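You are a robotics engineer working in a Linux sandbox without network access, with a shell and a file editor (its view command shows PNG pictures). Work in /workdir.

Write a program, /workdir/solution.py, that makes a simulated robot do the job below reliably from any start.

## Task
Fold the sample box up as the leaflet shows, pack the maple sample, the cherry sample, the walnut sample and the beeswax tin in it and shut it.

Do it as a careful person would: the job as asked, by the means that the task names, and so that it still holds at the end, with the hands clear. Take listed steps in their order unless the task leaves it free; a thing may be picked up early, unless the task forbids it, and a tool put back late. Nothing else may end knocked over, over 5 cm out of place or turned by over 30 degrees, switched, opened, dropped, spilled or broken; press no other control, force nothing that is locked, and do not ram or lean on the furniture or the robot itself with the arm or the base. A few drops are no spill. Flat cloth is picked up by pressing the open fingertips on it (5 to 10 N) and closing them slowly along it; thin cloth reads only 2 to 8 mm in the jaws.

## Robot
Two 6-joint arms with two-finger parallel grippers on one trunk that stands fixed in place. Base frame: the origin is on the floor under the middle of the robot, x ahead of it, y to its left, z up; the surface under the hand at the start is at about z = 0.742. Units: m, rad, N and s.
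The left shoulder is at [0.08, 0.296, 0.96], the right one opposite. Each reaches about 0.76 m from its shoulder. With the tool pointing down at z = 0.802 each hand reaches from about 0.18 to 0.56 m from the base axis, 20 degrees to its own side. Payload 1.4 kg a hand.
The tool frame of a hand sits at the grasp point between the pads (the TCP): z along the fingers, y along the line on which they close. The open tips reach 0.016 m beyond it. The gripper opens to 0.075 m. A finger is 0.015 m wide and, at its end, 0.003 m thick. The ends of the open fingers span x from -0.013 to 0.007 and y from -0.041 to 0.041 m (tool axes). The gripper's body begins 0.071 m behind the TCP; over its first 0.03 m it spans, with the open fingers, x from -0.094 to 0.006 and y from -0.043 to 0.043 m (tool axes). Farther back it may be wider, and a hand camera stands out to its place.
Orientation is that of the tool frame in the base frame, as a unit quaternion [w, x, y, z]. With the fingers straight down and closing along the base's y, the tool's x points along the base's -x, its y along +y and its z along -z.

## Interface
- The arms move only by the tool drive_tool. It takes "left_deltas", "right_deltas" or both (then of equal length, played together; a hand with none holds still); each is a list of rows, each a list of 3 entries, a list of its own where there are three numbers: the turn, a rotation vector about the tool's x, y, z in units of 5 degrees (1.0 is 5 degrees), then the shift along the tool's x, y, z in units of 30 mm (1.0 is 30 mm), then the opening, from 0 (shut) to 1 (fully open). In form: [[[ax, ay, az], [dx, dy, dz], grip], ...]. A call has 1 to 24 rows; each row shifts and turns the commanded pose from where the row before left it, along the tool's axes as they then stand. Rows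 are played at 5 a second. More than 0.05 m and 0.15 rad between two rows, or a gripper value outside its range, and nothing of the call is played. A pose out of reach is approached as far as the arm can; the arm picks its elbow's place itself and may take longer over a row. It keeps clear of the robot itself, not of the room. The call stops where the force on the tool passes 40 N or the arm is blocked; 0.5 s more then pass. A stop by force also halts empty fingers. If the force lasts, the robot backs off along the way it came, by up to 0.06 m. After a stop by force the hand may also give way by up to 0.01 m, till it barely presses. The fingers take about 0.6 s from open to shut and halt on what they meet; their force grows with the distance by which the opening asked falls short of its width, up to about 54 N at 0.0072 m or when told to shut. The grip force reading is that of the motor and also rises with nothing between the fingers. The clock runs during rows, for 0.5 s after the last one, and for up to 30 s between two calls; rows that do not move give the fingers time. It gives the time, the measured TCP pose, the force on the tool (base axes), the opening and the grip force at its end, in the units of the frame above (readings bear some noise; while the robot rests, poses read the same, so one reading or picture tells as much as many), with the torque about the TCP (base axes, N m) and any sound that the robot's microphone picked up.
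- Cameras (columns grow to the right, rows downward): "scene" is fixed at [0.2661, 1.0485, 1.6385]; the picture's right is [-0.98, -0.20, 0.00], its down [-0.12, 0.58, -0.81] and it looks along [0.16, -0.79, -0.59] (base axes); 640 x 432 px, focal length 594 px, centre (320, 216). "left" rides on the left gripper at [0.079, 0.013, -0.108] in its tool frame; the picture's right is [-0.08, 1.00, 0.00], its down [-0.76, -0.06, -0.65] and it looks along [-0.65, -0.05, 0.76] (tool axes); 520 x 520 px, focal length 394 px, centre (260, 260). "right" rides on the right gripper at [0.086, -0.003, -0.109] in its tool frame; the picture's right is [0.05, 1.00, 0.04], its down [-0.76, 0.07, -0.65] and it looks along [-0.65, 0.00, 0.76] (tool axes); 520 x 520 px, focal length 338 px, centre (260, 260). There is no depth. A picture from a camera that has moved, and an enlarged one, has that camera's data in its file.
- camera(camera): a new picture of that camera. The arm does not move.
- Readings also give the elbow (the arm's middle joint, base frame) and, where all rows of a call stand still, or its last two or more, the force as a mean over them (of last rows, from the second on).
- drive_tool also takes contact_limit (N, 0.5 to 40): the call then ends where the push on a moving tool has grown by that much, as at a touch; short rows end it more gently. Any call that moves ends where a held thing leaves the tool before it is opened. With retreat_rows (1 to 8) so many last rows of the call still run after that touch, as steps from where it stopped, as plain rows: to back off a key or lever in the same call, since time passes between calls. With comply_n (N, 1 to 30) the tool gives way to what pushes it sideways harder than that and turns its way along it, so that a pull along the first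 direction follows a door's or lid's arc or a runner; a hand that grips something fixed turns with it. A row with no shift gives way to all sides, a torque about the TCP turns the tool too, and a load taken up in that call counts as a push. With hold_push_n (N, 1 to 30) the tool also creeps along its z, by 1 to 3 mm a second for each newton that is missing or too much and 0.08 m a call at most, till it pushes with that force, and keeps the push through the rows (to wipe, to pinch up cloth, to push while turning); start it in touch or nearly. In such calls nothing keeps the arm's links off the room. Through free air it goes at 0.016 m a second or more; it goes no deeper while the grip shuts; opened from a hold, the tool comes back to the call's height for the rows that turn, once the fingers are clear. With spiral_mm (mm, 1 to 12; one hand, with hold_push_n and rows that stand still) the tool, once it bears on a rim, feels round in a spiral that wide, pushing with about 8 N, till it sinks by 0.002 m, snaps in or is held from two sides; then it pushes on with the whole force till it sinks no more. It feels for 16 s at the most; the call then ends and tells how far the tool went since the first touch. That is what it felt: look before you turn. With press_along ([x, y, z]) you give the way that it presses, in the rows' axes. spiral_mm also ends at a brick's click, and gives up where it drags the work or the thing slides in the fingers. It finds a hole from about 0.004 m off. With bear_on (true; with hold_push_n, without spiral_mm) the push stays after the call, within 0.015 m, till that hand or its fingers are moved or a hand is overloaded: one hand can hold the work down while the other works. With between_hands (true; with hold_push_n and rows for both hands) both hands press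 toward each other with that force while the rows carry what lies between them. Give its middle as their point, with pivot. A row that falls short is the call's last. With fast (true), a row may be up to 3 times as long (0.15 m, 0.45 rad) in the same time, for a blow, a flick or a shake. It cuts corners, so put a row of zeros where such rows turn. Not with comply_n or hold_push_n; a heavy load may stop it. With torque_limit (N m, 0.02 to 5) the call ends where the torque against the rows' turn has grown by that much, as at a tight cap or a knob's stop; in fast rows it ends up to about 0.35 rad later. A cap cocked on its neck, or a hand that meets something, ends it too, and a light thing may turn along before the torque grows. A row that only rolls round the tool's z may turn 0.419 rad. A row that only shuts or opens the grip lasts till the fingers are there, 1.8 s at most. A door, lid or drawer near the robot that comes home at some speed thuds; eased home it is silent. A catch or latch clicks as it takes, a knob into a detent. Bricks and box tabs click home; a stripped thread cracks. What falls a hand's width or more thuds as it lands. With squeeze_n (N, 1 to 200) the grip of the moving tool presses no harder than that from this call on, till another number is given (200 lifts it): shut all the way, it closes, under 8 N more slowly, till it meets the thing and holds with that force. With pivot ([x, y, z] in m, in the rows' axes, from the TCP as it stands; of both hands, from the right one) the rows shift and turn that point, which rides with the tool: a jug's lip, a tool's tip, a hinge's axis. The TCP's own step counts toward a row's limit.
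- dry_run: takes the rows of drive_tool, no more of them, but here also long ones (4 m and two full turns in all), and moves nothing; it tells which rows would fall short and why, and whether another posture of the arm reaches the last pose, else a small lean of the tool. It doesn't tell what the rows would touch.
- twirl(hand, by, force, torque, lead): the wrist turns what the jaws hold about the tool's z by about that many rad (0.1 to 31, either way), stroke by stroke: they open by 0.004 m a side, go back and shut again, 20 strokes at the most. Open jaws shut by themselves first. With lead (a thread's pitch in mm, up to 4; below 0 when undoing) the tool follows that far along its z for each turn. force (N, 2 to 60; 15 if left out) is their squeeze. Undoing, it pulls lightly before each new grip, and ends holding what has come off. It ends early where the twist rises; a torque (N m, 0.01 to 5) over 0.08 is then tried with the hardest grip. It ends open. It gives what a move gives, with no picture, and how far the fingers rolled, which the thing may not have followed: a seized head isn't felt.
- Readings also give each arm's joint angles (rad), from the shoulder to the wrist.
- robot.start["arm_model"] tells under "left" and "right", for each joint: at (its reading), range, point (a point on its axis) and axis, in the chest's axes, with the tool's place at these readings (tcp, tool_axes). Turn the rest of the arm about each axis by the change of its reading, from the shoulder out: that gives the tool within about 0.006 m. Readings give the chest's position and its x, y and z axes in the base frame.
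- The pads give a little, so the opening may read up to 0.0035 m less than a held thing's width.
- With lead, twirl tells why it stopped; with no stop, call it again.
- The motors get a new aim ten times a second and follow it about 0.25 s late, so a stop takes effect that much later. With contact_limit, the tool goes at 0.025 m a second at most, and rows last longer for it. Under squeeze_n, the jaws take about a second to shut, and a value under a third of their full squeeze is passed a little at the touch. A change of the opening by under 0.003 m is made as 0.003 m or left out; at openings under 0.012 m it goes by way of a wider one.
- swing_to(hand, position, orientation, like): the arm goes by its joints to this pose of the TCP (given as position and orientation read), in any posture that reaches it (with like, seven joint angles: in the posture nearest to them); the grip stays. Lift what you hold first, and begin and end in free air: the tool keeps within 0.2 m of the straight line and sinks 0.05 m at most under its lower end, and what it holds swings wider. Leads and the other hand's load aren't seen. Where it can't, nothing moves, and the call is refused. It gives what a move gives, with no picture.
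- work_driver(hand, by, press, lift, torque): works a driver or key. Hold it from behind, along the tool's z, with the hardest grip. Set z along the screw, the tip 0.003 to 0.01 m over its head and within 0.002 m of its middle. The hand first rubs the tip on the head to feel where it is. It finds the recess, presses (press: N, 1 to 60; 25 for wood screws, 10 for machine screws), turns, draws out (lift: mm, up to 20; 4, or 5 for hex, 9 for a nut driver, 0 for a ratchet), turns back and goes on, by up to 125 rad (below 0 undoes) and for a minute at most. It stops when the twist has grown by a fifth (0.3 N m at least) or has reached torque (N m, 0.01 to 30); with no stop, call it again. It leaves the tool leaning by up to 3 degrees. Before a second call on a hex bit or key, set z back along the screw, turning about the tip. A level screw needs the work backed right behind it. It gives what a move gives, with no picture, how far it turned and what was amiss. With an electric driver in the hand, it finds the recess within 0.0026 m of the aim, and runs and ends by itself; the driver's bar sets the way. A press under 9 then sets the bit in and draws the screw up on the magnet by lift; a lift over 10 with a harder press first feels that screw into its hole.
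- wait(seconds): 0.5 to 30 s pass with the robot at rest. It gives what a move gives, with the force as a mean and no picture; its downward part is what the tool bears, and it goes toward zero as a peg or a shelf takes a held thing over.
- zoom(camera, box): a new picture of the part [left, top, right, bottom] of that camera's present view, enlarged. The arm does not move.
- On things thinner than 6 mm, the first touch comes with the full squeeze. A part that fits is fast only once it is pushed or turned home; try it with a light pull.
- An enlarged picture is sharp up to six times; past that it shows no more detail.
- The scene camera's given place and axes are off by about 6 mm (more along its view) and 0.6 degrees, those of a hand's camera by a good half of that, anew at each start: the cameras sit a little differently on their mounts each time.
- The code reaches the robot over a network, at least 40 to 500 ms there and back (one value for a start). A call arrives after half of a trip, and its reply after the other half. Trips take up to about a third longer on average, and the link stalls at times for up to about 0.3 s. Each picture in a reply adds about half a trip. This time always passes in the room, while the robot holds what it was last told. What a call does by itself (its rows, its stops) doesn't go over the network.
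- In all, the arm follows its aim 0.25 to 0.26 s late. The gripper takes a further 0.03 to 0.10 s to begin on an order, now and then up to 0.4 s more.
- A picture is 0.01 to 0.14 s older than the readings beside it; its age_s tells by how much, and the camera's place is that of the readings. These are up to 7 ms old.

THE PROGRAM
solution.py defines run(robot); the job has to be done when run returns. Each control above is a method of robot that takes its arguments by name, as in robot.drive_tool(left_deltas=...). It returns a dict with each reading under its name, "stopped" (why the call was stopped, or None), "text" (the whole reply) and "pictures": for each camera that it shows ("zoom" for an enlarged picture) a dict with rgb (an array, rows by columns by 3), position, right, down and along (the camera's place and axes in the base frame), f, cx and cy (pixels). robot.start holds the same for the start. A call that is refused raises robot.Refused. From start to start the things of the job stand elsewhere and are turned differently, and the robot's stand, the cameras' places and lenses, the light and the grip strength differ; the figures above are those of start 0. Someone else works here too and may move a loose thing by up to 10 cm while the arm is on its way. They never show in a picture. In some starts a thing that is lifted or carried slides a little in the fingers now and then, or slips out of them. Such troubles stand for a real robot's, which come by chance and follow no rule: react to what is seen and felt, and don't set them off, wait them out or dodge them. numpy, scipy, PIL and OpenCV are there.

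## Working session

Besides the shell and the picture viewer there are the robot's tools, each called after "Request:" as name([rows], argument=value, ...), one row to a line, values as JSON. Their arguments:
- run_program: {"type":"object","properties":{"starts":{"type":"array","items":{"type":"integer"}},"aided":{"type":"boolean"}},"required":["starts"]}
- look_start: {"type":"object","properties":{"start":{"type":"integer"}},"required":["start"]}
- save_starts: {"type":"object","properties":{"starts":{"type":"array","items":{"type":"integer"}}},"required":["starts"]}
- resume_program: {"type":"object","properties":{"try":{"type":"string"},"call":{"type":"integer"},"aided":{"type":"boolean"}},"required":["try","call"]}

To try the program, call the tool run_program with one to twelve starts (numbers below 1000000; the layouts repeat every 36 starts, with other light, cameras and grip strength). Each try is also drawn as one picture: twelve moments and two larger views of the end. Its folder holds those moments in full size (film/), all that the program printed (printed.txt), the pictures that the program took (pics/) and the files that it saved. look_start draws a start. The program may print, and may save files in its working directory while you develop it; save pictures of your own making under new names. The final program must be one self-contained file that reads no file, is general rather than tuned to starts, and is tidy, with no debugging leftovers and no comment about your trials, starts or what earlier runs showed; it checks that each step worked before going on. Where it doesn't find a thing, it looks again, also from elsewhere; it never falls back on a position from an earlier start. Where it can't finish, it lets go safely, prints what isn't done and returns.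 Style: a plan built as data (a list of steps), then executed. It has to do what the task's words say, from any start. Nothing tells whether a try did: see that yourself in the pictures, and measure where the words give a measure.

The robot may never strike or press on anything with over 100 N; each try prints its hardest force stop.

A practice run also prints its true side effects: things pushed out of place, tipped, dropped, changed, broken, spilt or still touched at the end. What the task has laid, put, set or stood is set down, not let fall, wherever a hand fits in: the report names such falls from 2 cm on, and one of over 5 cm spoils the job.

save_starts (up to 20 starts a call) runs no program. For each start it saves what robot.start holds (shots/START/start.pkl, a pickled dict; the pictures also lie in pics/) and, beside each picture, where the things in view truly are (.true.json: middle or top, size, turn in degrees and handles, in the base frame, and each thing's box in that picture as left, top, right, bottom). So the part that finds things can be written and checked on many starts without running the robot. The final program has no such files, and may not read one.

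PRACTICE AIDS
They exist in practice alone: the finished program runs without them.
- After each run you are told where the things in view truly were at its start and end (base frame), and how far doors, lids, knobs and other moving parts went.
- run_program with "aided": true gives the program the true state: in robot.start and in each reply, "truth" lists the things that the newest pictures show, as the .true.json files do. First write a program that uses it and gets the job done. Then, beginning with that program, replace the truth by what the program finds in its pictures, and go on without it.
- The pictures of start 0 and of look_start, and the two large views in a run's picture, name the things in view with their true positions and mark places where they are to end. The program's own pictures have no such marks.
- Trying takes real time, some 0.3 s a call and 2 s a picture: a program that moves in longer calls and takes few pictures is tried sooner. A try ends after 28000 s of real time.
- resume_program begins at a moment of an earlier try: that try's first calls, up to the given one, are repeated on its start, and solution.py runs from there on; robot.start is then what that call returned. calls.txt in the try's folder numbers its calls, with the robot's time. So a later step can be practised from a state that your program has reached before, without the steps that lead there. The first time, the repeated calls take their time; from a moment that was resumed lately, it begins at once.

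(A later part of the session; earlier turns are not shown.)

Request:
run_program(starts=[40,46,53,44], aided=true)

```text
start 40: the program ran to its end; ended at 1149 s after 578 calls; force stops 0; side effects: none; picture: runs/123_start40/film.png
truly, at the start (base frame, m): sample box middle [0.48, -0.012, 0.737], turned -163.0 degrees; maple sample middle [0.266, 0.165, 0.745], turned -84.0 degrees; sample box inside top [0.481, -0.014, 0.738], turned -163.0 degrees; cherry sample middle [0.3, 0.355, 0.745], turned -38.0 degrees; walnut sample middle [0.53, 0.218, 0.745], turned 156.0 degrees; beeswax tin middle [0.499, -0.493, 0.746], turned -29.0 degrees; sample box right side middle [0.364, -0.048, 0.737], turned to 0.0 degrees (shut 90.0, open 0.0); sample box inner wall middle [0.432, 0.145, 0.737], turned to -0.0 degrees (shut 90.0, open 0.0); sample box right back ear middle [0.395, -0.15, 0.737], turned to 0.0 degrees (shut 90.0, open 0.0); sample box wall top middle [0.44, 0.118, 0.737], turned to -0.0 degrees (shut 90.0, open 0.0); sample box right front ear middle [0.332, 0.055, 0.737], turned to -0.0 degrees (shut 90.0, open 0.0); sample box front wall middle [0.449, 0.09, 0.737], turned to -0.0 degrees (shut 90.0, open 0.0); sample box back wall middle [0.512, -0.115, 0.737], turned to -0.0 degrees (shut 90.0, open 0.0); sample box right lid wing middle [0.436, -0.248, 0.737], turned to 0.0 degrees (shut 90.0, open 0.0); sample box left front ear middle [0.565, 0.127, 0.737], turned to -0.0 degrees (shut 90.0, open 0.0); sample box lid middle [0.542, -0.212, 0.737], turned to 0.0 degrees (shut 90.0, open 0.0)
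truly, at the end (base frame, m): sample box middle [0.393, -0.01, 0.737], turned 177.0 degrees; maple sample middle [0.334, 0.446, 0.745], turned 0.0 degrees; sample box inside top [0.393, -0.012, 0.738], turned 177.0 degrees; cherry sample middle [0.3, 0.355, 0.745], turned -38.0 degrees; walnut sample middle [0.429, 0.36, 0.745], turned 180.0 degrees; beeswax tin middle [0.499, -0.493, 0.746], turned -29.0 degrees; sample box inner wall middle [0.398, 0.108, 0.776], turned to 62.6 degrees (shut 90.0, open 0.0); sample box right front ear middle [0.328, 0.072, 0.764], turned to 88.6 degrees (shut 90.0, open 0.0); sample box wall top middle [0.399, 0.122, 0.753], turned to 52.1 degrees (shut 90.0, open 0.0); sample box front wall middle [0.398, 0.096, 0.744], turned to 15.0 degrees (shut 90.0, open 0.0); sample box right side middle [0.295, -0.005, 0.763], turned to 87.7 degrees (shut 90.0, open 0.0); sample box left front ear middle [0.465, 0.067, 0.764], turned to 86.6 degrees (shut 90.0, open 0.0); sample box right back ear middle [0.32, -0.085, 0.764], turned to 90.2 degrees (shut 90.0, open 0.0); sample box left side middle [0.49, -0.014, 0.763], turned to 87.3 degrees (shut 90.0, open 0.0); sample box left back ear middle [0.458, -0.091, 0.764], turned to 91.3 degrees (shut 90.0, open 0.0); sample box back wall middle [0.388, -0.117, 0.737], turned to -0.1 degrees (shut 90.0, open 0.0)
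truly, parts that move: sample box right side turns from 90 (shut) to 0 (open) degrees: 0 at the start, 0 to 151.1 on the way, 87.7 at the end; sample box inner wall turns from 90 (shut) to 0 (open) degrees: -0 at the start, -0 to 110.3 on the way, 62.6 at the end; sample box right back ear turns from 90 (shut) to 0 (open) degrees: 0 at the start, -45.8 to 167.5 on the way, 90.2 at the end; sample box wall top turns from 90 (shut) to 0 (open) degrees: -0 at the start, -0 to 98.4 on the way, 52.1 at the end; sample box right front ear turns from 90 (shut) to 0 (open) degrees: -0 at the start, -38.3 to 169.5 on the way, 88.6 at the end; sample box front wall turns from 90 (shut) to 0 (open) degrees: -0 at the start, -0.1 to 90.6 on the way, 15 at the end; sample box back wall turns from 90 (shut) to 0 (open) degrees: -0 at the start, -9.1 to 14.6 on the way, -0.1 at the end; sample box right lid wing turns from 90 (shut) to 0 (open) degrees: 0 at the start, 0 to 0.3 on the way, 0 at the end
87.7 wt=52.1 box [0.393, -0.01, 0.737] 177.0 tilt 0
CHECKPOINT t12.5 call 578 clock 1146.5
GAVE UP

start 46: the program ran to its end; ended at 1197 s after 584 calls; force stops 0; side effects: none; picture: runs/123_start46/film.png
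truly, at the start (base frame, m): sample box middle [0.428, -0.24, 0.737], turned -13.0 degrees; maple sample middle [0.432, 0.352, 0.745], turned 124.0 degrees; sample box inside top [0.429, -0.238, 0.738], turned -13.0 degrees; cherry sample middle [0.62, 0.118, 0.745], turned -46.0 degrees; walnut sample middle [0.314, 0.134, 0.745], turned 146.0 degrees; beeswax tin middle [0.551, -0.453, 0.745], turned -85.0 degrees; sample box left side middle [0.309, -0.213, 0.737], turned to 0.0 degrees (shut 90.0, open 0.0); sample box left front ear middle [0.286, -0.318, 0.737], turned to -0.0 degrees (shut 90.0, open 0.0); sample box left back ear middle [0.333, -0.109, 0.737], turned to 0.0 degrees (shut 90.0, open 0.0); sample box front wall middle [0.405, -0.345, 0.737], turned to -0.0 degrees (shut 90.0, open 0.0); sample box wall top middle [0.398, -0.373, 0.737], turned to -0.0 degrees (shut 90.0, open 0.0); sample box back wall middle [0.452, -0.135, 0.737], turned to -0.0 degrees (shut 90.0, open 0.0); sample box inner wall middle [0.392, -0.4, 0.737], turned to -0.0 degrees (shut 90.0, open 0.0); sample box right side middle [0.548, -0.267, 0.737], turned to 0.0 degrees (shut 90.0, open 0.0); sample box left lid wing middle [0.367, -0.008, 0.737], turned to 0.0 degrees (shut 90.0, open 0.0); sample box right front ear middle [0.523, -0.372, 0.737], turned to -0.0 degrees (shut 90.0, open 0.0)
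truly, at the end (base frame, m): sample box middle [0.39, 0.057, 0.743], turned 0.0 degrees; maple sample middle [0.459, 0.427, 0.745], turned -180.0 degrees; sample box inside top [0.39, 0.059, 0.745], turned 0.0 degrees; cherry sample middle [0.565, 0.331, 0.745], turned 0.0 degrees; walnut sample middle [0.326, 0.426, 0.745], turned -180.0 degrees; beeswax tin middle [0.35, -0.479, 0.745], turned -116.0 degrees; sample box left back ear middle [0.321, 0.135, 0.765], turned to 91.1 degrees (shut 90.0, open 0.0); sample box left side middle [0.292, 0.058, 0.763], turned to 88.8 degrees (shut 90.0, open 0.0); sample box back wall middle [0.391, 0.164, 0.743], turned to 0.7 degrees (shut 90.0, open 0.0); sample box right back ear middle [0.456, 0.134, 0.772], turned to 90.1 degrees (shut 90.0, open 0.0); sample box left front ear middle [0.32, -0.023, 0.765], turned to 86.1 degrees (shut 90.0, open 0.0); sample box inner wall middle [0.386, -0.04, 0.79], turned to 65.3 degrees (shut 90.0, open 0.0); sample box right side middle [0.484, 0.056, 0.775], turned to 91.9 degrees (shut 90.0, open 0.0); sample box lid middle [0.392, 0.266, 0.746], turned to 1.0 degrees (shut 90.0, open 0.0); sample box left lid wing middle [0.28, 0.27, 0.739], turned to 0.0 degrees (shut 90.0, open 0.0); sample box front wall middle [0.388, -0.045, 0.759], turned to 38.9 degrees (shut 90.0, open 0.0)
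truly, parts that move: sample box left side turns from 90 (shut) to 0 (open) degrees: 0 at the start, 0 to 151.4 on the way, 88.8 at the end; sample box left front ear turns from 90 (shut) to 0 (open) degrees: -0 at the start, -39.3 to 164 on the way, 86.1 at the end; sample box left back ear turns from 90 (shut) to 0 (open) degrees: 0 at the start, -46.6 to 168 on the way, 91.1 at the end; sample box front wall turns from 90 (shut) to 0 (open) degrees: -0 at the start, -1 to 90.5 on the way, 38.9 at the end; sample box wall top turns from 90 (shut) to 0 (open) degrees: -0 at the start, -0 to 98.3 on the way, 55.7 at the end; sample box back wall turns from 90 (shut) to 0 (open) degrees: -0 at the start, -12.6 to 13.9 on the way, 0.7 at the end; sample box inner wall turns from 90 (shut) to 0 (open) degrees: -0 at the start, -0 to 110.7 on the way, 65.3 at the end; sample box right side turns from 90 (shut) to 0 (open) degrees: 0 at the start, -0.1 to 160.2 on the way, 91.9 at the end
V['troubles']>=DEV['most']: raise Abort
                                     ^^^^^^^^^^^
sol.Abort

start 53: the program ran to its end; ended at 1804 s after 963 calls; force stops 0; side effects: none; picture: runs/123_start53/film.png
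truly, at the start (base frame, m): sample box middle [0.458, -0.133, 0.741], turned 12.0 degrees; maple sample middle [0.596, 0.245, 0.748], turned -57.0 degrees; sample box inside top [0.458, -0.132, 0.742], turned 12.0 degrees; cherry sample middle [0.674, 0.186, 0.748], turned -142.0 degrees; walnut sample middle [0.528, 0.397, 0.748], turned -63.0 degrees; beeswax tin middle [0.412, -0.528, 0.749], turned 179.0 degrees; sample box left back ear middle [0.316, -0.054, 0.741], turned to 0.0 degrees (shut 90.0, open 0.0); sample box left side middle [0.339, -0.159, 0.741], turned to 0.0 degrees (shut 90.0, open 0.0); sample box lid flap middle [0.394, 0.167, 0.741], turned to 0.0 degrees (shut 90.0, open 0.0); sample box left lid wing middle [0.304, 0.051, 0.741], turned to 0.0 degrees (shut 90.0, open 0.0); sample box back wall middle [0.436, -0.028, 0.741], turned to -0.0 degrees (shut 90.0, open 0.0); sample box lid middle [0.414, 0.071, 0.741], turned to -0.0 degrees (shut 90.0, open 0.0); sample box left front ear middle [0.361, -0.264, 0.741], turned to -0.0 degrees (shut 90.0, open 0.0); sample box front wall middle [0.48, -0.238, 0.741], turned to -0.0 degrees (shut 90.0, open 0.0); sample box wall top middle [0.486, -0.266, 0.741], turned to -0.0 degrees (shut 90.0, open 0.0); sample box right lid wing middle [0.523, 0.098, 0.741], turned to 0.0 degrees (shut 90.0, open 0.0)
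truly, at the end (base frame, m): sample box middle [0.41, 0.01, 0.741], turned 0.0 degrees; maple sample middle [0.402, -0.032, 0.751], turned 5.0 degrees; sample box inside top [0.41, 0.012, 0.742], turned 0.0 degrees; cherry sample middle [0.402, 0.011, 0.751], turned -175.0 degrees; walnut sample middle [0.412, 0.064, 0.751], turned 180.0 degrees; beeswax tin middle [0.474, -0.006, 0.761], turned -58.0 degrees; sample box left lid wing middle [0.319, 0.214, 0.791], turned to 89.7 degrees (shut 90.0, open 0.0); sample box lid flap middle [0.411, 0.3, 0.808], turned to 45.1 degrees (shut 90.0, open 0.0); sample box lid middle [0.411, 0.215, 0.771], turned to 2.4 degrees (shut 90.0, open 0.0); sample box left back ear middle [0.343, 0.088, 0.766], turned to 90.5 degrees (shut 90.0, open 0.0); sample box right lid wing middle [0.503, 0.213, 0.791], turned to 90.1 degrees (shut 90.0, open 0.0); sample box back wall middle [0.411, 0.117, 0.746], turned to 12.2 degrees (shut 90.0, open 0.0); sample box wall top middle [0.41, -0.069, 0.792], turned to 82.4 degrees (shut 90.0, open 0.0); sample box front wall middle [0.41, -0.072, 0.766], turned to 89.5 degrees (shut 90.0, open 0.0); sample box inner wall middle [0.41, -0.065, 0.768], turned to 96.7 degrees (shut 90.0, open 0.0); sample box right back ear middle [0.478, 0.088, 0.766], turned to 90.2 degrees (shut 90.0, open 0.0)
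truly, parts that move: sample box left back ear turns from 90 (shut) to 0 (open) degrees: 0 at the start, -47 to 167.9 on the way, 90.5 at the end; sample box left side turns from 90 (shut) to 0 (open) degrees: 0 at the start, 0 to 150.9 on the way, 90.1 at the end; sample box lid flap turns from 90 (shut) to 0 (open) degrees: 0 at the start, 0 to 89.4 on the way, 45.1 at the end; sample box left lid wing turns from 90 (shut) to 0 (open) degrees: 0 at the start, -0.1 to 172 on the way, 89.7 at the end; sample box back wall turns from 90 (shut) to 0 (open) degrees: -0 at the start, -9.2 to 46.6 on the way, 12.2 at the end; sample box lid turns from 90 (shut) to 0 (open) degrees: -0 at the start, -2.5 to 15.9 on the way, 2.4 at the end; sample box left front ear turns from 90 (shut) to 0 (open) degrees: -0 at the start, -40.4 to 165 on the way, 89.6 at the end; sample box front wall turns from 90 (shut) to 0 (open) degrees: -0 at the start, -0.3 to 90.6 on the way, 89.5 at the end
rlw=90.1 wt=82.4 box [0.41, 0.01, 0.741] 0.0 tilt 0
CHECKPOINT t20.7 call 963 clock 1798.7
GAVE UP

start 44: the program ran to its end; ended at 1301 s after 551 calls; force stops 0; side effects: sample box right side is still touched; sample box inner is still touched; picture: runs/123_start44/film.png
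truly, at the start (base frame, m): sample box middle [0.418, -0.047, 0.739], turned 19.0 degrees; maple sample middle [0.675, 0.319, 0.747], turned -23.0 degrees; sample box inside top [0.417, -0.045, 0.741], turned 19.0 degrees; cherry sample middle [0.384, 0.386, 0.747], turned -160.0 degrees; walnut sample middle [0.517, 0.43, 0.747], turned -91.0 degrees; beeswax tin middle [0.421, -0.41, 0.748], turned -24.0 degrees; sample box lid flap middle [0.32, 0.244, 0.739], turned to 0.0 degrees (shut 90.0, open 0.0); sample box lid middle [0.351, 0.152, 0.739], turned to -0.0 degrees (shut 90.0, open 0.0); sample box right lid wing middle [0.456, 0.19, 0.739], turned to 0.0 degrees (shut 90.0, open 0.0); sample box left lid wing middle [0.244, 0.119, 0.739], turned to 0.0 degrees (shut 90.0, open 0.0); sample box back wall middle [0.383, 0.055, 0.739], turned to -0.0 degrees (shut 90.0, open 0.0); sample box right back ear middle [0.499, 0.094, 0.739], turned to 0.0 degrees (shut 90.0, open 0.0); sample box left back ear middle [0.268, 0.016, 0.739], turned to 0.0 degrees (shut 90.0, open 0.0); sample box left front ear middle [0.336, -0.187, 0.739], turned to -0.0 degrees (shut 90.0, open 0.0); sample box inner wall middle [0.47, -0.203, 0.739], turned to -0.0 degrees (shut 90.0, open 0.0); sample box wall top middle [0.461, -0.176, 0.739], turned to -0.0 degrees (shut 90.0, open 0.0)
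truly, at the end (base frame, m): sample box middle [0.389, 0.009, 0.74], turned 0.0 degrees; maple sample middle [0.354, 0.505, 0.747], turned 1.0 degrees; sample box inside top [0.389, 0.011, 0.741], turned 0.0 degrees; cherry sample middle [0.353, 0.434, 0.747], turned -180.0 degrees; walnut sample middle [0.517, 0.43, 0.747], turned -91.0 degrees; sample box right side middle [0.486, 0.009, 0.765], turned to 89.3 degrees (shut 90.0, open 0.0); sample box right front ear middle [0.456, -0.069, 0.765], turned to 90.6 degrees (shut 90.0, open 0.0); sample box left back ear middle [0.319, 0.082, 0.766], turned to 102.1 degrees (shut 90.0, open 0.0); sample box right back ear middle [0.457, 0.085, 0.765], turned to 93.6 degrees (shut 90.0, open 0.0); sample box inner wall middle [0.388, -0.078, 0.79], turned to 63.0 degrees (shut 90.0, open 0.0); sample box front wall middle [0.388, -0.088, 0.759], turned to 50.9 degrees (shut 90.0, open 0.0); sample box left side middle [0.291, 0.01, 0.765], turned to 87.5 degrees (shut 90.0, open 0.0); sample box back wall middle [0.389, 0.117, 0.74], turned to 0.0 degrees (shut 90.0, open 0.0); sample box wall top middle [0.388, -0.103, 0.783], turned to 55.0 degrees (shut 90.0, open 0.0); sample box left lid wing middle [0.278, 0.222, 0.74], turned to 0.1 degrees (shut 90.0, open 0.0); sample box lid middle [0.39, 0.219, 0.739], turned to -0.0 degrees (shut 90.0, open 0.0)
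truly, parts that move: sample box lid flap turns from 90 (shut) to 0 (open) degrees: 0 at the start, 0 to 0 on the way, 0 at the end; sample box lid turns from 90 (shut) to 0 (open) degrees: -0 at the start, -0.2 to 0.1 on the way, -0 at the end; sample box right lid wing turns from 90 (shut) to 0 (open) degrees: 0 at the start, 0 to 6.7 on the way, 1.3 at the end; sample box left lid wing turns from 90 (shut) to 0 (open) degrees: 0 at the start, 0 to 0.1 on the way, 0.1 at the end; sample box back wall turns from 90 (shut) to 0 (open) degrees: -0 at the start, -1.7 to 14.8 on the way, 0 at the end; sample box right back ear turns from 90 (shut) to 0 (open) degrees: 0 at the start, -75.9 to 168.6 on the way, 93.6 at the end; sample box left back ear turns from 90 (shut) to 0 (open) degrees: 0 at the start, -43.4 to 172 on the way, 102.1 at the end; sample box left front ear turns from 90 (shut) to 0 (open) degrees: -0 at the start, -39.1 to 163.8 on the way, 88.4 at the end
V['troubles']>=DEV['most']: raise Abort
                                     ^^^^^^^^^^^
sol.Abort
```

```bash
cd /workdir && ./outs 'Trouble|TROUBLE|GAVE|ALL DONE|Error|Abort' 170; for s in 40 46 44 53; do echo "#### $s"; ./seg 123_$s 9.0 10.0 170; done
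```

```text
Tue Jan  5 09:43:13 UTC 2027
== /workdir/runs/123_start40
Trouble at the step 'start the near wing's crease': the box isn't seen where it should be.
   TROUBLE at call 466 lever>clasp>recheck>watch fw=47.3 iw=64.3 lfe=88.2 ls=87.2 lf=16.5 rbe=90.7 rfe=89 wt=54 box [0.408, -0.014, 0.737] 178.0 tilt 0
Trouble at the step 'start the near wing's crease': the near wing stays flat.
   TROUBLE at call 508 lever fw=44.2 iw=65.1 lfe=89.5 ls=87.4 lf=16.5 rfe=90.5 rs=90.4 wt=55.3 box [0.413, -0.003, 0.737] 177.0 tilt 0
Trouble at the step 'start the near wing's crease': the box isn't seen where it should be.
   TROUBLE at call 524 haul>clasp>recheck>watch fw=44.2 iw=65.1 lbe=91.6 lfe=89.5 ls=87.4 rbe=90.5 rfe=90.5 rs=90.4 wt=55.3 box [0.413, -0.003, 0.737] 177.0 tilt 0
Trouble at the step 'start the near wing's crease': the box doesn't come to its place.
   TROUBLE at call 575 haul fw=15 iw=62.6 lbe=91.3 lfe=86.6 ls=87.3 rbe=90.2 rfe=88.6 rs=87.7 wt=52.1 box [0.393, -0.01, 0.737] 177.0 tilt 0
GAVE UP
== /workdir/runs/123_start44
Trouble at the step 'bring the blank within reach': the blank doesn't slide to its place.
   TROUBLE at call 132 slide  box [0.442, -0.068, 0.74] 5.0 tilt 0
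Trouble at the step 'turn in the back ears': the near back ear doesn't stay in.
   TROUBLE at call 458 nip fw=50.5 iw=64.7 lbe=100.5 ls=89.1 rbe=93.7 rfe=90.6 rs=89.5 wt=55.3 box [0.389, 0.011, 0.74] 0.0 tilt 0
Trouble at the step 'turn in the back ears': the box isn't seen where it should be.
   TROUBLE at call 492 nip>watch fw=50.7 iw=64.6 lbe=102 ls=89.5 rbe=93.6 rfe=90.6 rs=90.1 wt=55.9 box [0.39, 0.01, 0.74] 0.0 tilt 0
Trouble at the step 'turn in the back ears': the box isn't seen where it should be.
   TROUBLE at call 520 nip>watch fw=50.6 iw=64.9 lbe=102 ls=89.7 rbe=93.6 rfe=90.6 rs=90.2 wt=55.9 box [0.392, 0.01, 0.74] 0.0 tilt 0
Trouble at the step 'turn in the back ears': the box isn't seen where it should be.
   TROUBLE at call 548 nip>watch fw=50.9 iw=63 lbe=102.1 ls=87.5 rbe=93.6 rfe=90.6 rs=89.3 wt=55 box [0.389, 0.009, 0.74] 0.0 tilt 0
    if not job.carry_out(words,moves[skip:]): print('GAVE UP'); return
    if DEV['troubles']>=DEV['most']: raise Abort
sol.Abort
== /workdir/runs/123_start46
Trouble at the step 'set the things to pack aside': an arm was stopped on its way.
   TROUBLE at call 87 clear_bench>take>travel>swing>play  box [0.428, -0.24, 0.737] -13.0 tilt 0
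Trouble at the step 'turn in the back ears': the box isn't seen where it should be.
   TROUBLE at call 477 nip>recheck>watch fw=51.8 iw=66 lbe=-16.5 ls=90 rbe=90.9 rfe=89.5 rs=90 wt=54.7 box [0.386, 0.015, 0.737] 1.0 tilt 0
Trouble at the step 'start the near wing's crease': the near wing stays flat.
   TROUBLE at call 540 lever fw=43.5 iw=65.3 lbe=91.2 lfe=86.2 lf=17.7 rfe=89.3 rs=91.9 wt=55.7 box [0.39, 0.038, 0.737] 1.0 tilt 0
Trouble at the step 'start the near wing's crease': the box isn't seen where it should be.
   TROUBLE at call 565 haul>inspect>watch fw=38.9 iw=65.3 lbe=91.1 lfe=86.1 ls=88.8 rbe=90.1 rfe=88.8 rs=91.9 wt=55.7 box [0.39, 0.057, 0.743] 0.0 tilt 4
Trouble at the step 'start the near wing's crease': the box isn't seen where it should be.
   TROUBLE at call 581 find_box>inspect>watch fw=38.9 iw=65.3 lbe=91.1 lfe=86.1 ls=88.8 rbe=90.1 rs=91.9 box [0.39, 0.057, 0.743] 0.0 tilt 4
    if not job.carry_out(words,moves[skip:]): print('GAVE UP'); return
    if DEV['troubles']>=DEV['most']: raise Abort
sol.Abort
== /workdir/runs/123_start53
Trouble at the step 'pack the beeswax tin': the beeswax tin isn't seen in the box.
   TROUBLE at call 767 pack bw=12.2 fw=89.5 iw=96.7 lbe=90.5 lfe=89.6 ls=90.1 rbe=90.2 rfe=89.6 rs=90.5 wt=82.4 box [0.41, 0.01, 0.741] 0.0 tilt 0
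Trouble at the step 'pack the beeswax tin': the beeswax tin isn't found.
   TROUBLE at call 832 pack>take>find_item bw=12.2 fw=89.5 iw=96.7 lbe=90.5 lfe=89.6 llw=89.7 lid=2.4 lf=45.1 rlw=90.1 wt=82.4 box [0.41, 0.01, 0.741] 0.0 tilt 0
Trouble at the step 'pack the beeswax tin': the beeswax tin isn't found.
   TROUBLE at call 896 pack>take>find_item bw=12.2 fw=89.5 iw=96.7 lbe=90.5 lfe=89.6 llw=89.7 lid=2.4 lf=45.1 rlw=90.1 wt=82.4 box [0.41, 0.01, 0.741] 0.0 tilt 0
Trouble at the step 'pack the beeswax tin': the beeswax tin isn't found.
   TROUBLE at call 960 pack>take>find_item bw=12.2 fw=89.5 iw=96.7 lbe=90.5 lfe=89.6 llw=89.7 lid=2.4 lf=45.1 rlw=90.1 wt=82.4 box [0.41, 0.01, 0.741] 0.0 tilt 0
GAVE UP
#### 40
MOVE 9.0 haul front call 366
 station miss [-6. -6.5] [0.2]
MOVE 9.1 roll_front call 366
 work cost 9 room 0.86 at (0 -216 -1) lean 10 z (-17 0) q (11 25 108 37 92 10) q3>103 
 hold cost 22 room 1.00 at (1 55 2) lean 10 z (-5 -17) q (36 48 85 39 84 83) q3>82 apart 34 total 31 
 [371] watch wt=20(16.5)[0/0] fit 301/363 moved [-1. 2.] -0.0 err [-1. 4. 1.] tilt 0
 [375] watch fit 346/422 moved [ 1. -1.] -0.0 err [-0. 2. 1.] tilt 0
 up [ -1.9 -81.6 76.3] g60.5 gf 0.0 [-0.5 1.3 -2.4] fw=88 iw=9.3 lfe=90.3 ls=84.3 rfe=93.2 rs=88.1 wt=47.2
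 over [ -2.8 -75.5 41.1] g66.5 gf 0.0 [ 0. -0.6 -6.7] fw=90.6 iw=13.4 lfe=93.9 ls=90.4 rfe=93.3 rs=90.4 wt=96.3
 down [ -5.3 -64.5 5.8] g34.0 gf 1.5 [ 0.2 -0.8 -3.9] fw=90.5 iw=51.9 lfe=91.5 ls=90.5 rfe=91.6 rs=90.5 wt=97.8
 shut 0 [ -4.4 -75.4 5.7] g8.5 gf 54.1 [0.2 0.1 0.7] fw=89.9 iw=109 lfe=89.6 ls=88.4 rfe=89.6 rs=90.1 wt=71.2
 pressed 0 [ -1.8 -74.1 104.3] g0.0 gf 42.4 [-0.3 0.3 -0.4] fw=89.8 iw=108.4 lfe=89.6 ls=88.3 rfe=89.6 rs=90.1 wt=69.7
 pressed 0 [ 28.9 -77.4 103.4] g0.0 gf 42.4 [0.1 0.1 0.4] fw=89.7 iw=108.1 lfe=89.6 ls=88.3 rfe=89.6 rs=90.1 wt=69.7
 pressed 0 [-32. -71.3 103.1] g0.0 gf 42.5 [-0.2 0.1 0.2] fw=89.7 iw=107.7 lfe=89.6 ls=88.3 rfe=89.6 rs=90.1 wt=69.8
 pressed 0 [ -2.9 -75.6 104.7] g0.0 gf 42.6 [-0.3 0.3 -0.5] fw=89.7 iw=107.4 lfe=89.6 ls=88.3 rfe=89.6 rs=90.1 wt=69.9
 left cost 14 room 1.00 at (64 32 186) lean 0 z (0 0) q (42 34 68 77 89 0) q3>68 
 [397] watch fw=90(89.7)[26/26] wt=55(69.9)[49/49] iw=103(107.3)[40/71] fit 554/679 moved [-2. -2.] 0.1 err [-2. 1. 1.] tilt 0
 [399] watch wt=84(69.9)[29/29] iw=96(107.3)[0/0] fit 480/589 moved [-1. -3.] -0.2 err [-4. -3. 1.] tilt 0
 DONE (118 s) fw=89.7 iw=107.3 lbe=-14.7 lfe=89.6 ls=88.3 rbe=-14 rfe=89.6 rs=90.1 wt=69.9 tilt 0
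STEP 10 turn in the back ears
MOVE 10.0 haul back call 399
#### 46
MOVE 9.0 haul front call 410
 station miss [-5.2 9.8] [0.2]
MOVE 9.1 roll_front call 410
 work cost 0 room 1.00 at (-0 -216 -2) lean 0 z (-0 0) q (10 33 97 52 89 11) q3>91 
 hold cost 21 room 1.00 at (-2 58 2) lean 10 z (-13 -12) q (37 46 87 38 88 83) q3>84 apart 35 total 21 
 [415] watch fit 223/270 moved [2. 3.] 0.0 err [5. 1. 1.] tilt 0
 [419] watch fit 292/335 moved [-1. -3.] 0.0 err [ 5. -2. 1.] tilt 0
 up [ 0.3 -82.3 76.6] g60.5 gf 0.0 [-0. 1.1 -2.4] fw=90.4 iw=8.3 lfe=91.3 ls=86.4 rfe=89.9 rs=89.2 wt=42.8
 over [ 0. -76.2 38.6] g65.8 gf 0.1 [ 0.2 -0.6 -5.9] fw=90.5 iw=14.2 lfe=92.6 ls=90.4 rfe=90.1 rs=90 wt=97.6
 down [ -0.2 -65. 7.5] g33.9 gf 0.6 [ 0. -0.8 -5.3] fw=90.5 iw=52.1 lfe=90 ls=90.4 rfe=90 rs=90.1 wt=97.9
 shut 0 [ 1. -75.2 7.9] g8.4 gf 51.9 [ 0. -0.5 -0.9] fw=89.9 iw=109.7 lfe=89.6 ls=89.4 rfe=89.6 rs=90.1 wt=70.5
 pressed 0 [ 1.7 -74.1 103.8] g0.0 gf 38.5 [-0.2 -0.3 0.1] fw=89.8 iw=108.3 lfe=89.6 ls=89.4 rfe=89.6 rs=90.1 wt=69.7
 pressed 0 [ 32.1 -77.7 103.6] g0.0 gf 38.3 [-0.1 -0.3 0.6] fw=89.7 iw=108 lfe=89.6 ls=89.3 rfe=89.6 rs=90.1 wt=69.8
 pressed 0 [-25.8 -73.3 102.9] g0.0 gf 38.6 [-0.1 -0.1 0.6] fw=89.7 iw=107.7 lfe=89.6 ls=89.3 rfe=89.6 rs=90.1 wt=69.8
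 pressed 0 [ 3.1 -76.1 102.8] g0.0 gf 38.6 [-0.2 -0.3 0.9] fw=89.7 iw=107.3 lfe=89.6 ls=89.3 rfe=89.6 rs=90.1 wt=69.9
 right cost 14 room 1.00 at (61 -1 172) lean 0 z (-0 0) q (38 29 80 72 89 -1) q3>80 
 [441] watch fw=90(89.7)[75/76] wt=32(69.9)[24/26] iw=108(107.2)[3/33] fit 445/529 moved [ 1. -1.] -0.1 err [ 6. -3. 1.] tilt 0
 [443] watch wt=84(69.9)[14/30] iw=95(107.2)[11/28] fit 435/521 moved [-6. 3.] -0.1 err [-0. -0. 1.] tilt 0
 DONE (127 s) fw=89.7 iw=107.2 lbe=-16.4 lfe=89.6 ls=89.3 rbe=-41.2 rfe=89.6 rs=90.1 wt=69.9 tilt 0
STEP 10 turn in the back ears
MOVE 10.0 haul back call 443
#### 44
MOVE 9.0 haul front call 373
 station miss [0.4 4. ] [-0.1]
MOVE 9.1 roll_front call 373
 work cost 0 room 1.00 at (-0 -216 -2) lean 0 z (-0 0) q (11 31 98 49 90 9) q3>92 
 hold cost 21 room 1.00 at (-2 58 2) lean 10 z (-13 -12) q (37 45 88 39 89 84) q3>85 apart 35 total 21 
 [378] watch fit 334/403 moved [2. 0.] 0.0 err [-1. -1. -2.] tilt 0
 [382] watch fit 406/474 moved [-2. -1.] -0.2 err [-2. -2. -1.] tilt 0
 up [ 0.4 -83.4 75.9] g60.7 gf 0.0 [-0.1 0.8 -2.5] fw=90.5 iw=8 lfe=92.2 ls=85.2 rfe=90.6 rs=89.5 wt=41.7
 over [ -0. -77.2 37.9] g66.5 gf 0.1 [ 0. -0.7 -5.8] fw=90.6 iw=14.5 lfe=93.5 ls=90.6 rfe=91 rs=90.2 wt=98.2
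 down [ -0.3 -65.6 0.6] g32.8 gf 10.9 [ 0.1 -1.3 -2. ] fw=90.1 iw=54.1 lfe=89.9 ls=90.6 rfe=89.7 rs=90.2 wt=97.2
 shut 0 [ 0.3 -75.9 1.5] g8.3 gf 58.0 [ 0.1 -0.5 2.3] fw=90 iw=110.2 lfe=89.6 ls=89.8 rfe=89.6 rs=90.2 wt=70
 pressed 0 [ 1.2 -76.3 102.6] g0.0 gf 44.4 [-0.1 -0.3 0.5] fw=89.8 iw=108.3 lfe=89.6 ls=89.7 rfe=89.6 rs=90.2 wt=69.7
 pressed 0 [ 31.8 -80.9 102.3] g0.0 gf 44.0 [-0.2 -0.2 0.8] fw=89.7 iw=108 lfe=89.6 ls=89.6 rfe=89.6 rs=90.2 wt=69.8
 pressed 0 [-27.7 -71.8 102.5] g0.0 gf 44.3 [-0.3 -0.4 0.5] fw=89.7 iw=107.6 lfe=89.6 ls=89.6 rfe=89.6 rs=90.2 wt=69.8
 pressed 0 [ 2.4 -76.7 102.7] g0.0 gf 44.7 [-0.1 -0.5 0.9] fw=89.7 iw=107.3 lfe=89.6 ls=89.5 rfe=89.6 rs=90.2 wt=69.9
 right cost 14 room 1.00 at (33 -1 186) lean 0 z (-0 0) q (37 33 70 76 89 -5) q3>70 
 [404] watch fw=91(89.7)[27/28] wt=46(69.9)[51/51] iw=75(107.2)[29/121] fit 599/754 moved [-0. -0.] 0.1 err [-3. -3. -2.] tilt 0
 [406] watch wt=84(69.9)[29/30] iw=96(107.2)[0/0] fit 562/638 moved [-1. 2.] 0.0 err [-4. -1. -2.] tilt 0
 DONE (131 s) fw=89.7 iw=107.2 lbe=-14.8 lfe=89.6 ls=89.5 rbe=-41.1 rfe=89.6 rs=90.2 wt=69.9 tilt 0
STEP 10 turn in the back ears
MOVE 10.0 haul back call 406
#### 53
MOVE 9.0 haul front call 375
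 station miss [3. 5.4] [1.4]
MOVE 9.1 roll_front call 375
 work cost 0 room 1.00 at (-0 -216 -2) lean 0 z (-0 0) q (11 30 100 48 89 12) q3>93 
 hold cost 21 room 1.00 at (-2 58 2) lean 10 z (-13 -12) q (38 43 91 33 89 81) q3>88 apart 33 total 21 
 [380] watch fit 257/322 moved [ 1. -4.] 0.0 err [-9. -6. 3.] tilt 0
 [384] watch fit 198/285 moved [2. 3.] 0.1 err [-7. -3. 3.] tilt 0
 up [ 2.8 -83. 76.2] g60.2 gf 0.1 [-0.2 0.8 -2.4] fw=90.5 iw=8.6 lfe=91.6 ls=86.1 rfe=92.7 rs=84.7 wt=40.9
 over [ 2. -76.9 37.6] g65.9 gf 0.1 [ 0.2 -0.8 -5.3] fw=90.6 iw=14.4 lfe=93.6 ls=90.6 rfe=93.6 rs=90.6 wt=97.9
 down [ 1.2 -65.9 6.5] g34.3 gf 1.0 [ 0.4 -1.3 -4.5] fw=90.5 iw=51.6 lfe=91.7 ls=90.6 rfe=91.7 rs=90.6 wt=97.9
 shut 0 [ 2.4 -76.3 6.7] g8.4 gf 49.0 [-0. -0.4 -0.3] fw=89.8 iw=106.8 lfe=89.6 ls=88.8 rfe=89.6 rs=88.5 wt=73.4
 [394] heard: click, click
 pressed 2 [ 3.2 -78. 103. ] g0.0 gf 44.0 [ 0.2 -0.2 0.6] fw=89.5 iw=98.3 lfe=89.6 ls=88.8 rfe=89.6 rs=88.7 wt=80.8
 [397] watch wt=84(80.8)[11/30] fit 218/302 moved [-3. 0.] -0.1 err [-10. -2. 3.] tilt 0
 DONE (68 s) fw=89.5 iw=98.3 lbe=-12.1 lfe=89.6 ls=88.8 rbe=-12.6 rfe=89.6 rs=88.7 wt=80.8 tilt 0
STEP 10 turn in the back ears
MOVE 10.0 haul back call 397
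```

```bash
cd /workdir; for f in $(grep -l "heard: click" runs/*/printed.txt | sort -V | tail -14); do echo "== $f"; grep -B4 -A1 "heard: click" $f | sed -E 's/ box \[[^]]*\] [-0-9.]+//; s/ +/ /g; s/[lr](be|fe|s)=\S+ //g' | cut -c1-130; done
```

```text
== runs/057_start12/printed.txt
 [90.0, 70.9, 109.2] l aim [ -1.8 -74.1 16. ] is [ -1.2 -76.1 15.2] F [-0. -1.4 12.1] push [ -0.3 0.3 -14.9] g8.4
 [90.0, 71.1, 109.1] l aim [ -1.8 -74.1 15.9] is [ 2.2 -78.6 13.3] F [ 0.5 -1. 25.8] push [ -0.3 0.1 -27.4] g8.4
 [90.5, 73.8, 106.4] l aim [ -1.8 -74.1 15.9] is [ -1. -77.4 14.5] F [ 3.3 -6.5 20. ] push [ -0.5 -0.2 -19.1] g9.0
 [90.5, 78.6, 101.8] l aim [ -1.8 -74.1 15.9] is [ -1. -77.8 14.4] F [ 4. -10.4 21.7] push [ -0.4 -0.6 -18.2] g10.3
 [309] heard: click, click
 [90.5, 82.4, 98.1] l aim [ -1.8 -74.1 15.9] is [ -0.8 -78.1 14. ] F [ 4.8 -11.4 20.5] push [ -0.5 -0.8 -17.3] g12.5
== runs/099_start39/printed.txt
 [-46.5 45.5] g65.8 [ 0. 1.4 -9.3] fw=90.8 iw=52.5 wt=57.2 tilt 0
 [362] stopped in row 8 (right hand): the held thing left the tool; the commanded pose is now the measured one
 down [-54.8 11.1] g26.6 [ 0.1 -0.4 -4.3] fw=88.8 iw=59.8 wt=96.9 tilt 0
 shut [-68.8 12.2] g8.6 [0.2 0.7 1.1] fw=89.9 iw=108.9 wt=71.3 tilt 0
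 [371] heard: click, click
 locked 2 [-78.8 100.4] g0.0 [0.3 0.3 1.8] fw=89.5 iw=98.6 wt=80.5 tilt 0
== runs/119_start39/printed.txt
MOVE 7.5 roll_front call 376
 work cost 9 room 1.00 at (0 -216 -1) lean 10 z (17 -0) q (10 41 83 66 87 11) q3>77 
 hold cost 22 room 1.00 at (-0 60 2) lean 0 z (-0 0) q (39 49 77 50 88 82) q3>73 apart 36 total 32 
 [382] watch wt=73(80.2)[0/1] fit 310/362 moved [2. 2.] -0.0 err [-3. 1. 2.] tilt 0
 [383] heard: click, click
 up [-78. 50.5] g60.2 [ 0.7 3.1 -11.6] fw=90.5 iw=94.3 wt=84.8 tilt 0
== runs/119_start43/printed.txt
 [-43.9 52.6] g67.0 [-0.3 0.5 -4. ] fw=90.7 iw=35.6 wt=59.5 tilt 0
 [-45. 42.8] g67.2 [-0.3 1.2 -8. ] fw=90.7 iw=51.2 wt=63.2 tilt 0
 down [-53.1 11.6] g27.3 [-0.5 -0.5 -4.7] fw=89.3 iw=58.3 wt=97.1 tilt 0
 shut [-68. 12.8] g8.8 [-0.5 0.6 0.3] fw=89.9 iw=109.3 wt=70.9 tilt 0
 [349] heard: click, click
 locked 2 [-74.9 102.2] g0.0 [-0.2 0. 0.6] fw=89.5 iw=98.5 wt=80.5 tilt 0
== runs/120_start45/printed.txt
 [-43. 53.] g65.8 [ 0.1 0.4 -3.3] fw=90.5 iw=11 wt=78.9 tilt 0
 [-45.5 38.9] g65.8 [ 0.3 0.6 -5.5] fw=90.5 iw=16 wt=97.8 tilt 0
 down [-54.5 11.2] g27.1 [ 0.2 -0.3 -3.9] fw=90.5 iw=57.6 wt=97.9 tilt 0
 shut [-70.2 11.7] g8.5 [-0.1 1.1 1.5] fw=89.9 iw=109.3 wt=70.9 tilt 0
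 [380] heard: click, click
 locked 2 [-75.3 100.6] g0.0 [0. 0.3 1.1] fw=89.4 iw=89.3 wt=89.9 tilt 0
== runs/123_start53/printed.txt
 up [ 2.8 -83. 76.2] g60.2 gf 0.1 [-0.2 0.8 -2.4] fw=90.5 iw=8.6 wt=40.9
 over [ 2. -76.9 37.6] g65.9 gf 0.1 [ 0.2 -0.8 -5.3] fw=90.6 iw=14.4 wt=97.9
 down [ 1.2 -65.9 6.5] g34.3 gf 1.0 [ 0.4 -1.3 -4.5] fw=90.5 iw=51.6 wt=97.9
 shut 0 [ 2.4 -76.3 6.7] g8.4 gf 49.0 [-0. -0.4 -0.3] fw=89.8 iw=106.8 wt=73.4
 [394] heard: click, click
 pressed 2 [ 3.2 -78. 103. ] g0.0 gf 44.0 [ 0.2 -0.2 0.6] fw=89.5 iw=98.3 wt=80.8
```

```bash
cd /workdir && for s in 40 46; do ./seg 120_$s 7.[3-6] 8.0 130 | grep -E "^ (up|over|down|shut|pressed|in|squeez|home)" | sed -E 's/[lr](be|fe|s)=\S+ //g' | head -12; done; sed -n '/def roll_front/,$p' src_ctx15a/fold.py | tail -32
```

```text
 up [-52.6 78.8] g60.3 [-0.5 1.7 -3.1] fw=89.5 iw=8.6 wt=41.7 tilt 0
 down [-54.1 16.7] g26.9 [-0.3 0.3 -7. ] fw=90.5 iw=54.5 wt=97.9 tilt 0
 shut [-65. 17.4] g14.7 [-0.5 0.5 -1.7] fw=89.3 iw=94 wt=75.8 tilt 0
 up [-52.1 77.1] g60.5 [-0.4 1.4 -2.1] fw=90.5 iw=8.2 wt=43 tilt 0
 down [-54.1 18.9] g27.6 [-0.1 0.4 -7.6] fw=90.5 iw=51.8 wt=98 tilt 0
 shut [-61.8 18.7] g17.5 [-0.3 0.5 -2.3] fw=88.9 iw=80.9 wt=84.2 tilt 0
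 up [-48.8 45.2] g60.5 [-0.1 1.6 -3.2] fw=40.2 iw=60.3 wt=61.7 tilt 0
 down [-88.2 11.2] g27.6 [ 1. 5.9 -5.8] iw=68.1 wt=84.3 tilt 0
 shut [-122. 34.] g2.4 [ 1.1 10.6 -10.4] iw=46.9 wt=55.8 tilt 0
        def tell(tag): print('    ', tag, reached(), 'g%.1f' % (rig.gap(hand) * 1000), dirn(self, rig.push(hand, finger(rig.gap(hand)))), angles(rig.robot)) #D
        start = vec(*(carton.angles[name] for name in ROLLED))
        first = pose(None, carton.way(0, -0.007, 0)) @ self.rolling(R, start, 0.012).pose
        rig.move({hand: [Goal(raised(first, 0.03), opening=0.012), Goal(first)]}, speed=0.06)
        top, inner = max(40, start[1] + 12), start[2] + 11
        stages = [(*start, 0.012), (start[0] + 6, start[1] + 12, inner - 5, 0.012), (max(35, start[0] + 10), top, inner, 0.03), (85, top + 10, inner, 0.06)]
        rig.move({hand: [self.rolling(R, values[:3], values[3]) for a, b in zip(stages, stages[1:]) for values in np.linspace(a, b, 5)[1:]]}, speed=0.025)
        tell('up') #D
        for press in (8, 8, 12, 15):
            for g in (goal(-51, 64, 1.5, 3.5), goal(-48, 54, 1.5, 5), goal(-48, 42, 1.5, press)):
                rig.move({hand: g}, speed=0.025)
                tell('') #D
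            if reached()[1] < 46:
                break
            rig.move({hand: goal(-54, 72, 2, 2)}, speed=0.025)
            tell('ease') #D
        rig.move({hand: [goal(-50, 38, 0, 6, 0.04), goal(-57, 30, 0, 5, 0.027), goal(-57, 10, 0, 4, 0.027)]}, speed=0.025)
        tell('down') #D
        rig.clicks = 0
        shut = goal(-73, 14, 2, 0, 0.01)
        shut.opening = 0
        rig.move({hand: shut}, speed=0.025, rest=5, squeeze_n=40)
        rig.move({hand: shut}, rest=3, squeeze_n=200)
        tell('shut') #D
        T = rig.tool(hand)
        tilted = about(apply(T, TIP), turn(np.cross(EZ, inward), 9)) @ T
        rig.move({hand: [Goal(T, -18 * EZ), Goal(tilted, -18 * EZ, rows=5), Goal(T, rows=5), Goal(T, opening=0.035, rows=3),
                         Goal(raised(T, 0.055))]}, speed=0.06)
        self.set_gap(hand, 0)
        top = tip_at(R, carton.at(0, -75, 54))
        rig.move({hand: [Goal(top), Goal(top, -27 * EZ, TIP), Goal(top, -27 * EZ, TIP, rows=2), Goal(top), Goal(raised(top, 0.05))]}, speed=0.06)
        tell('locked %d' % rig.clicks) #D
```

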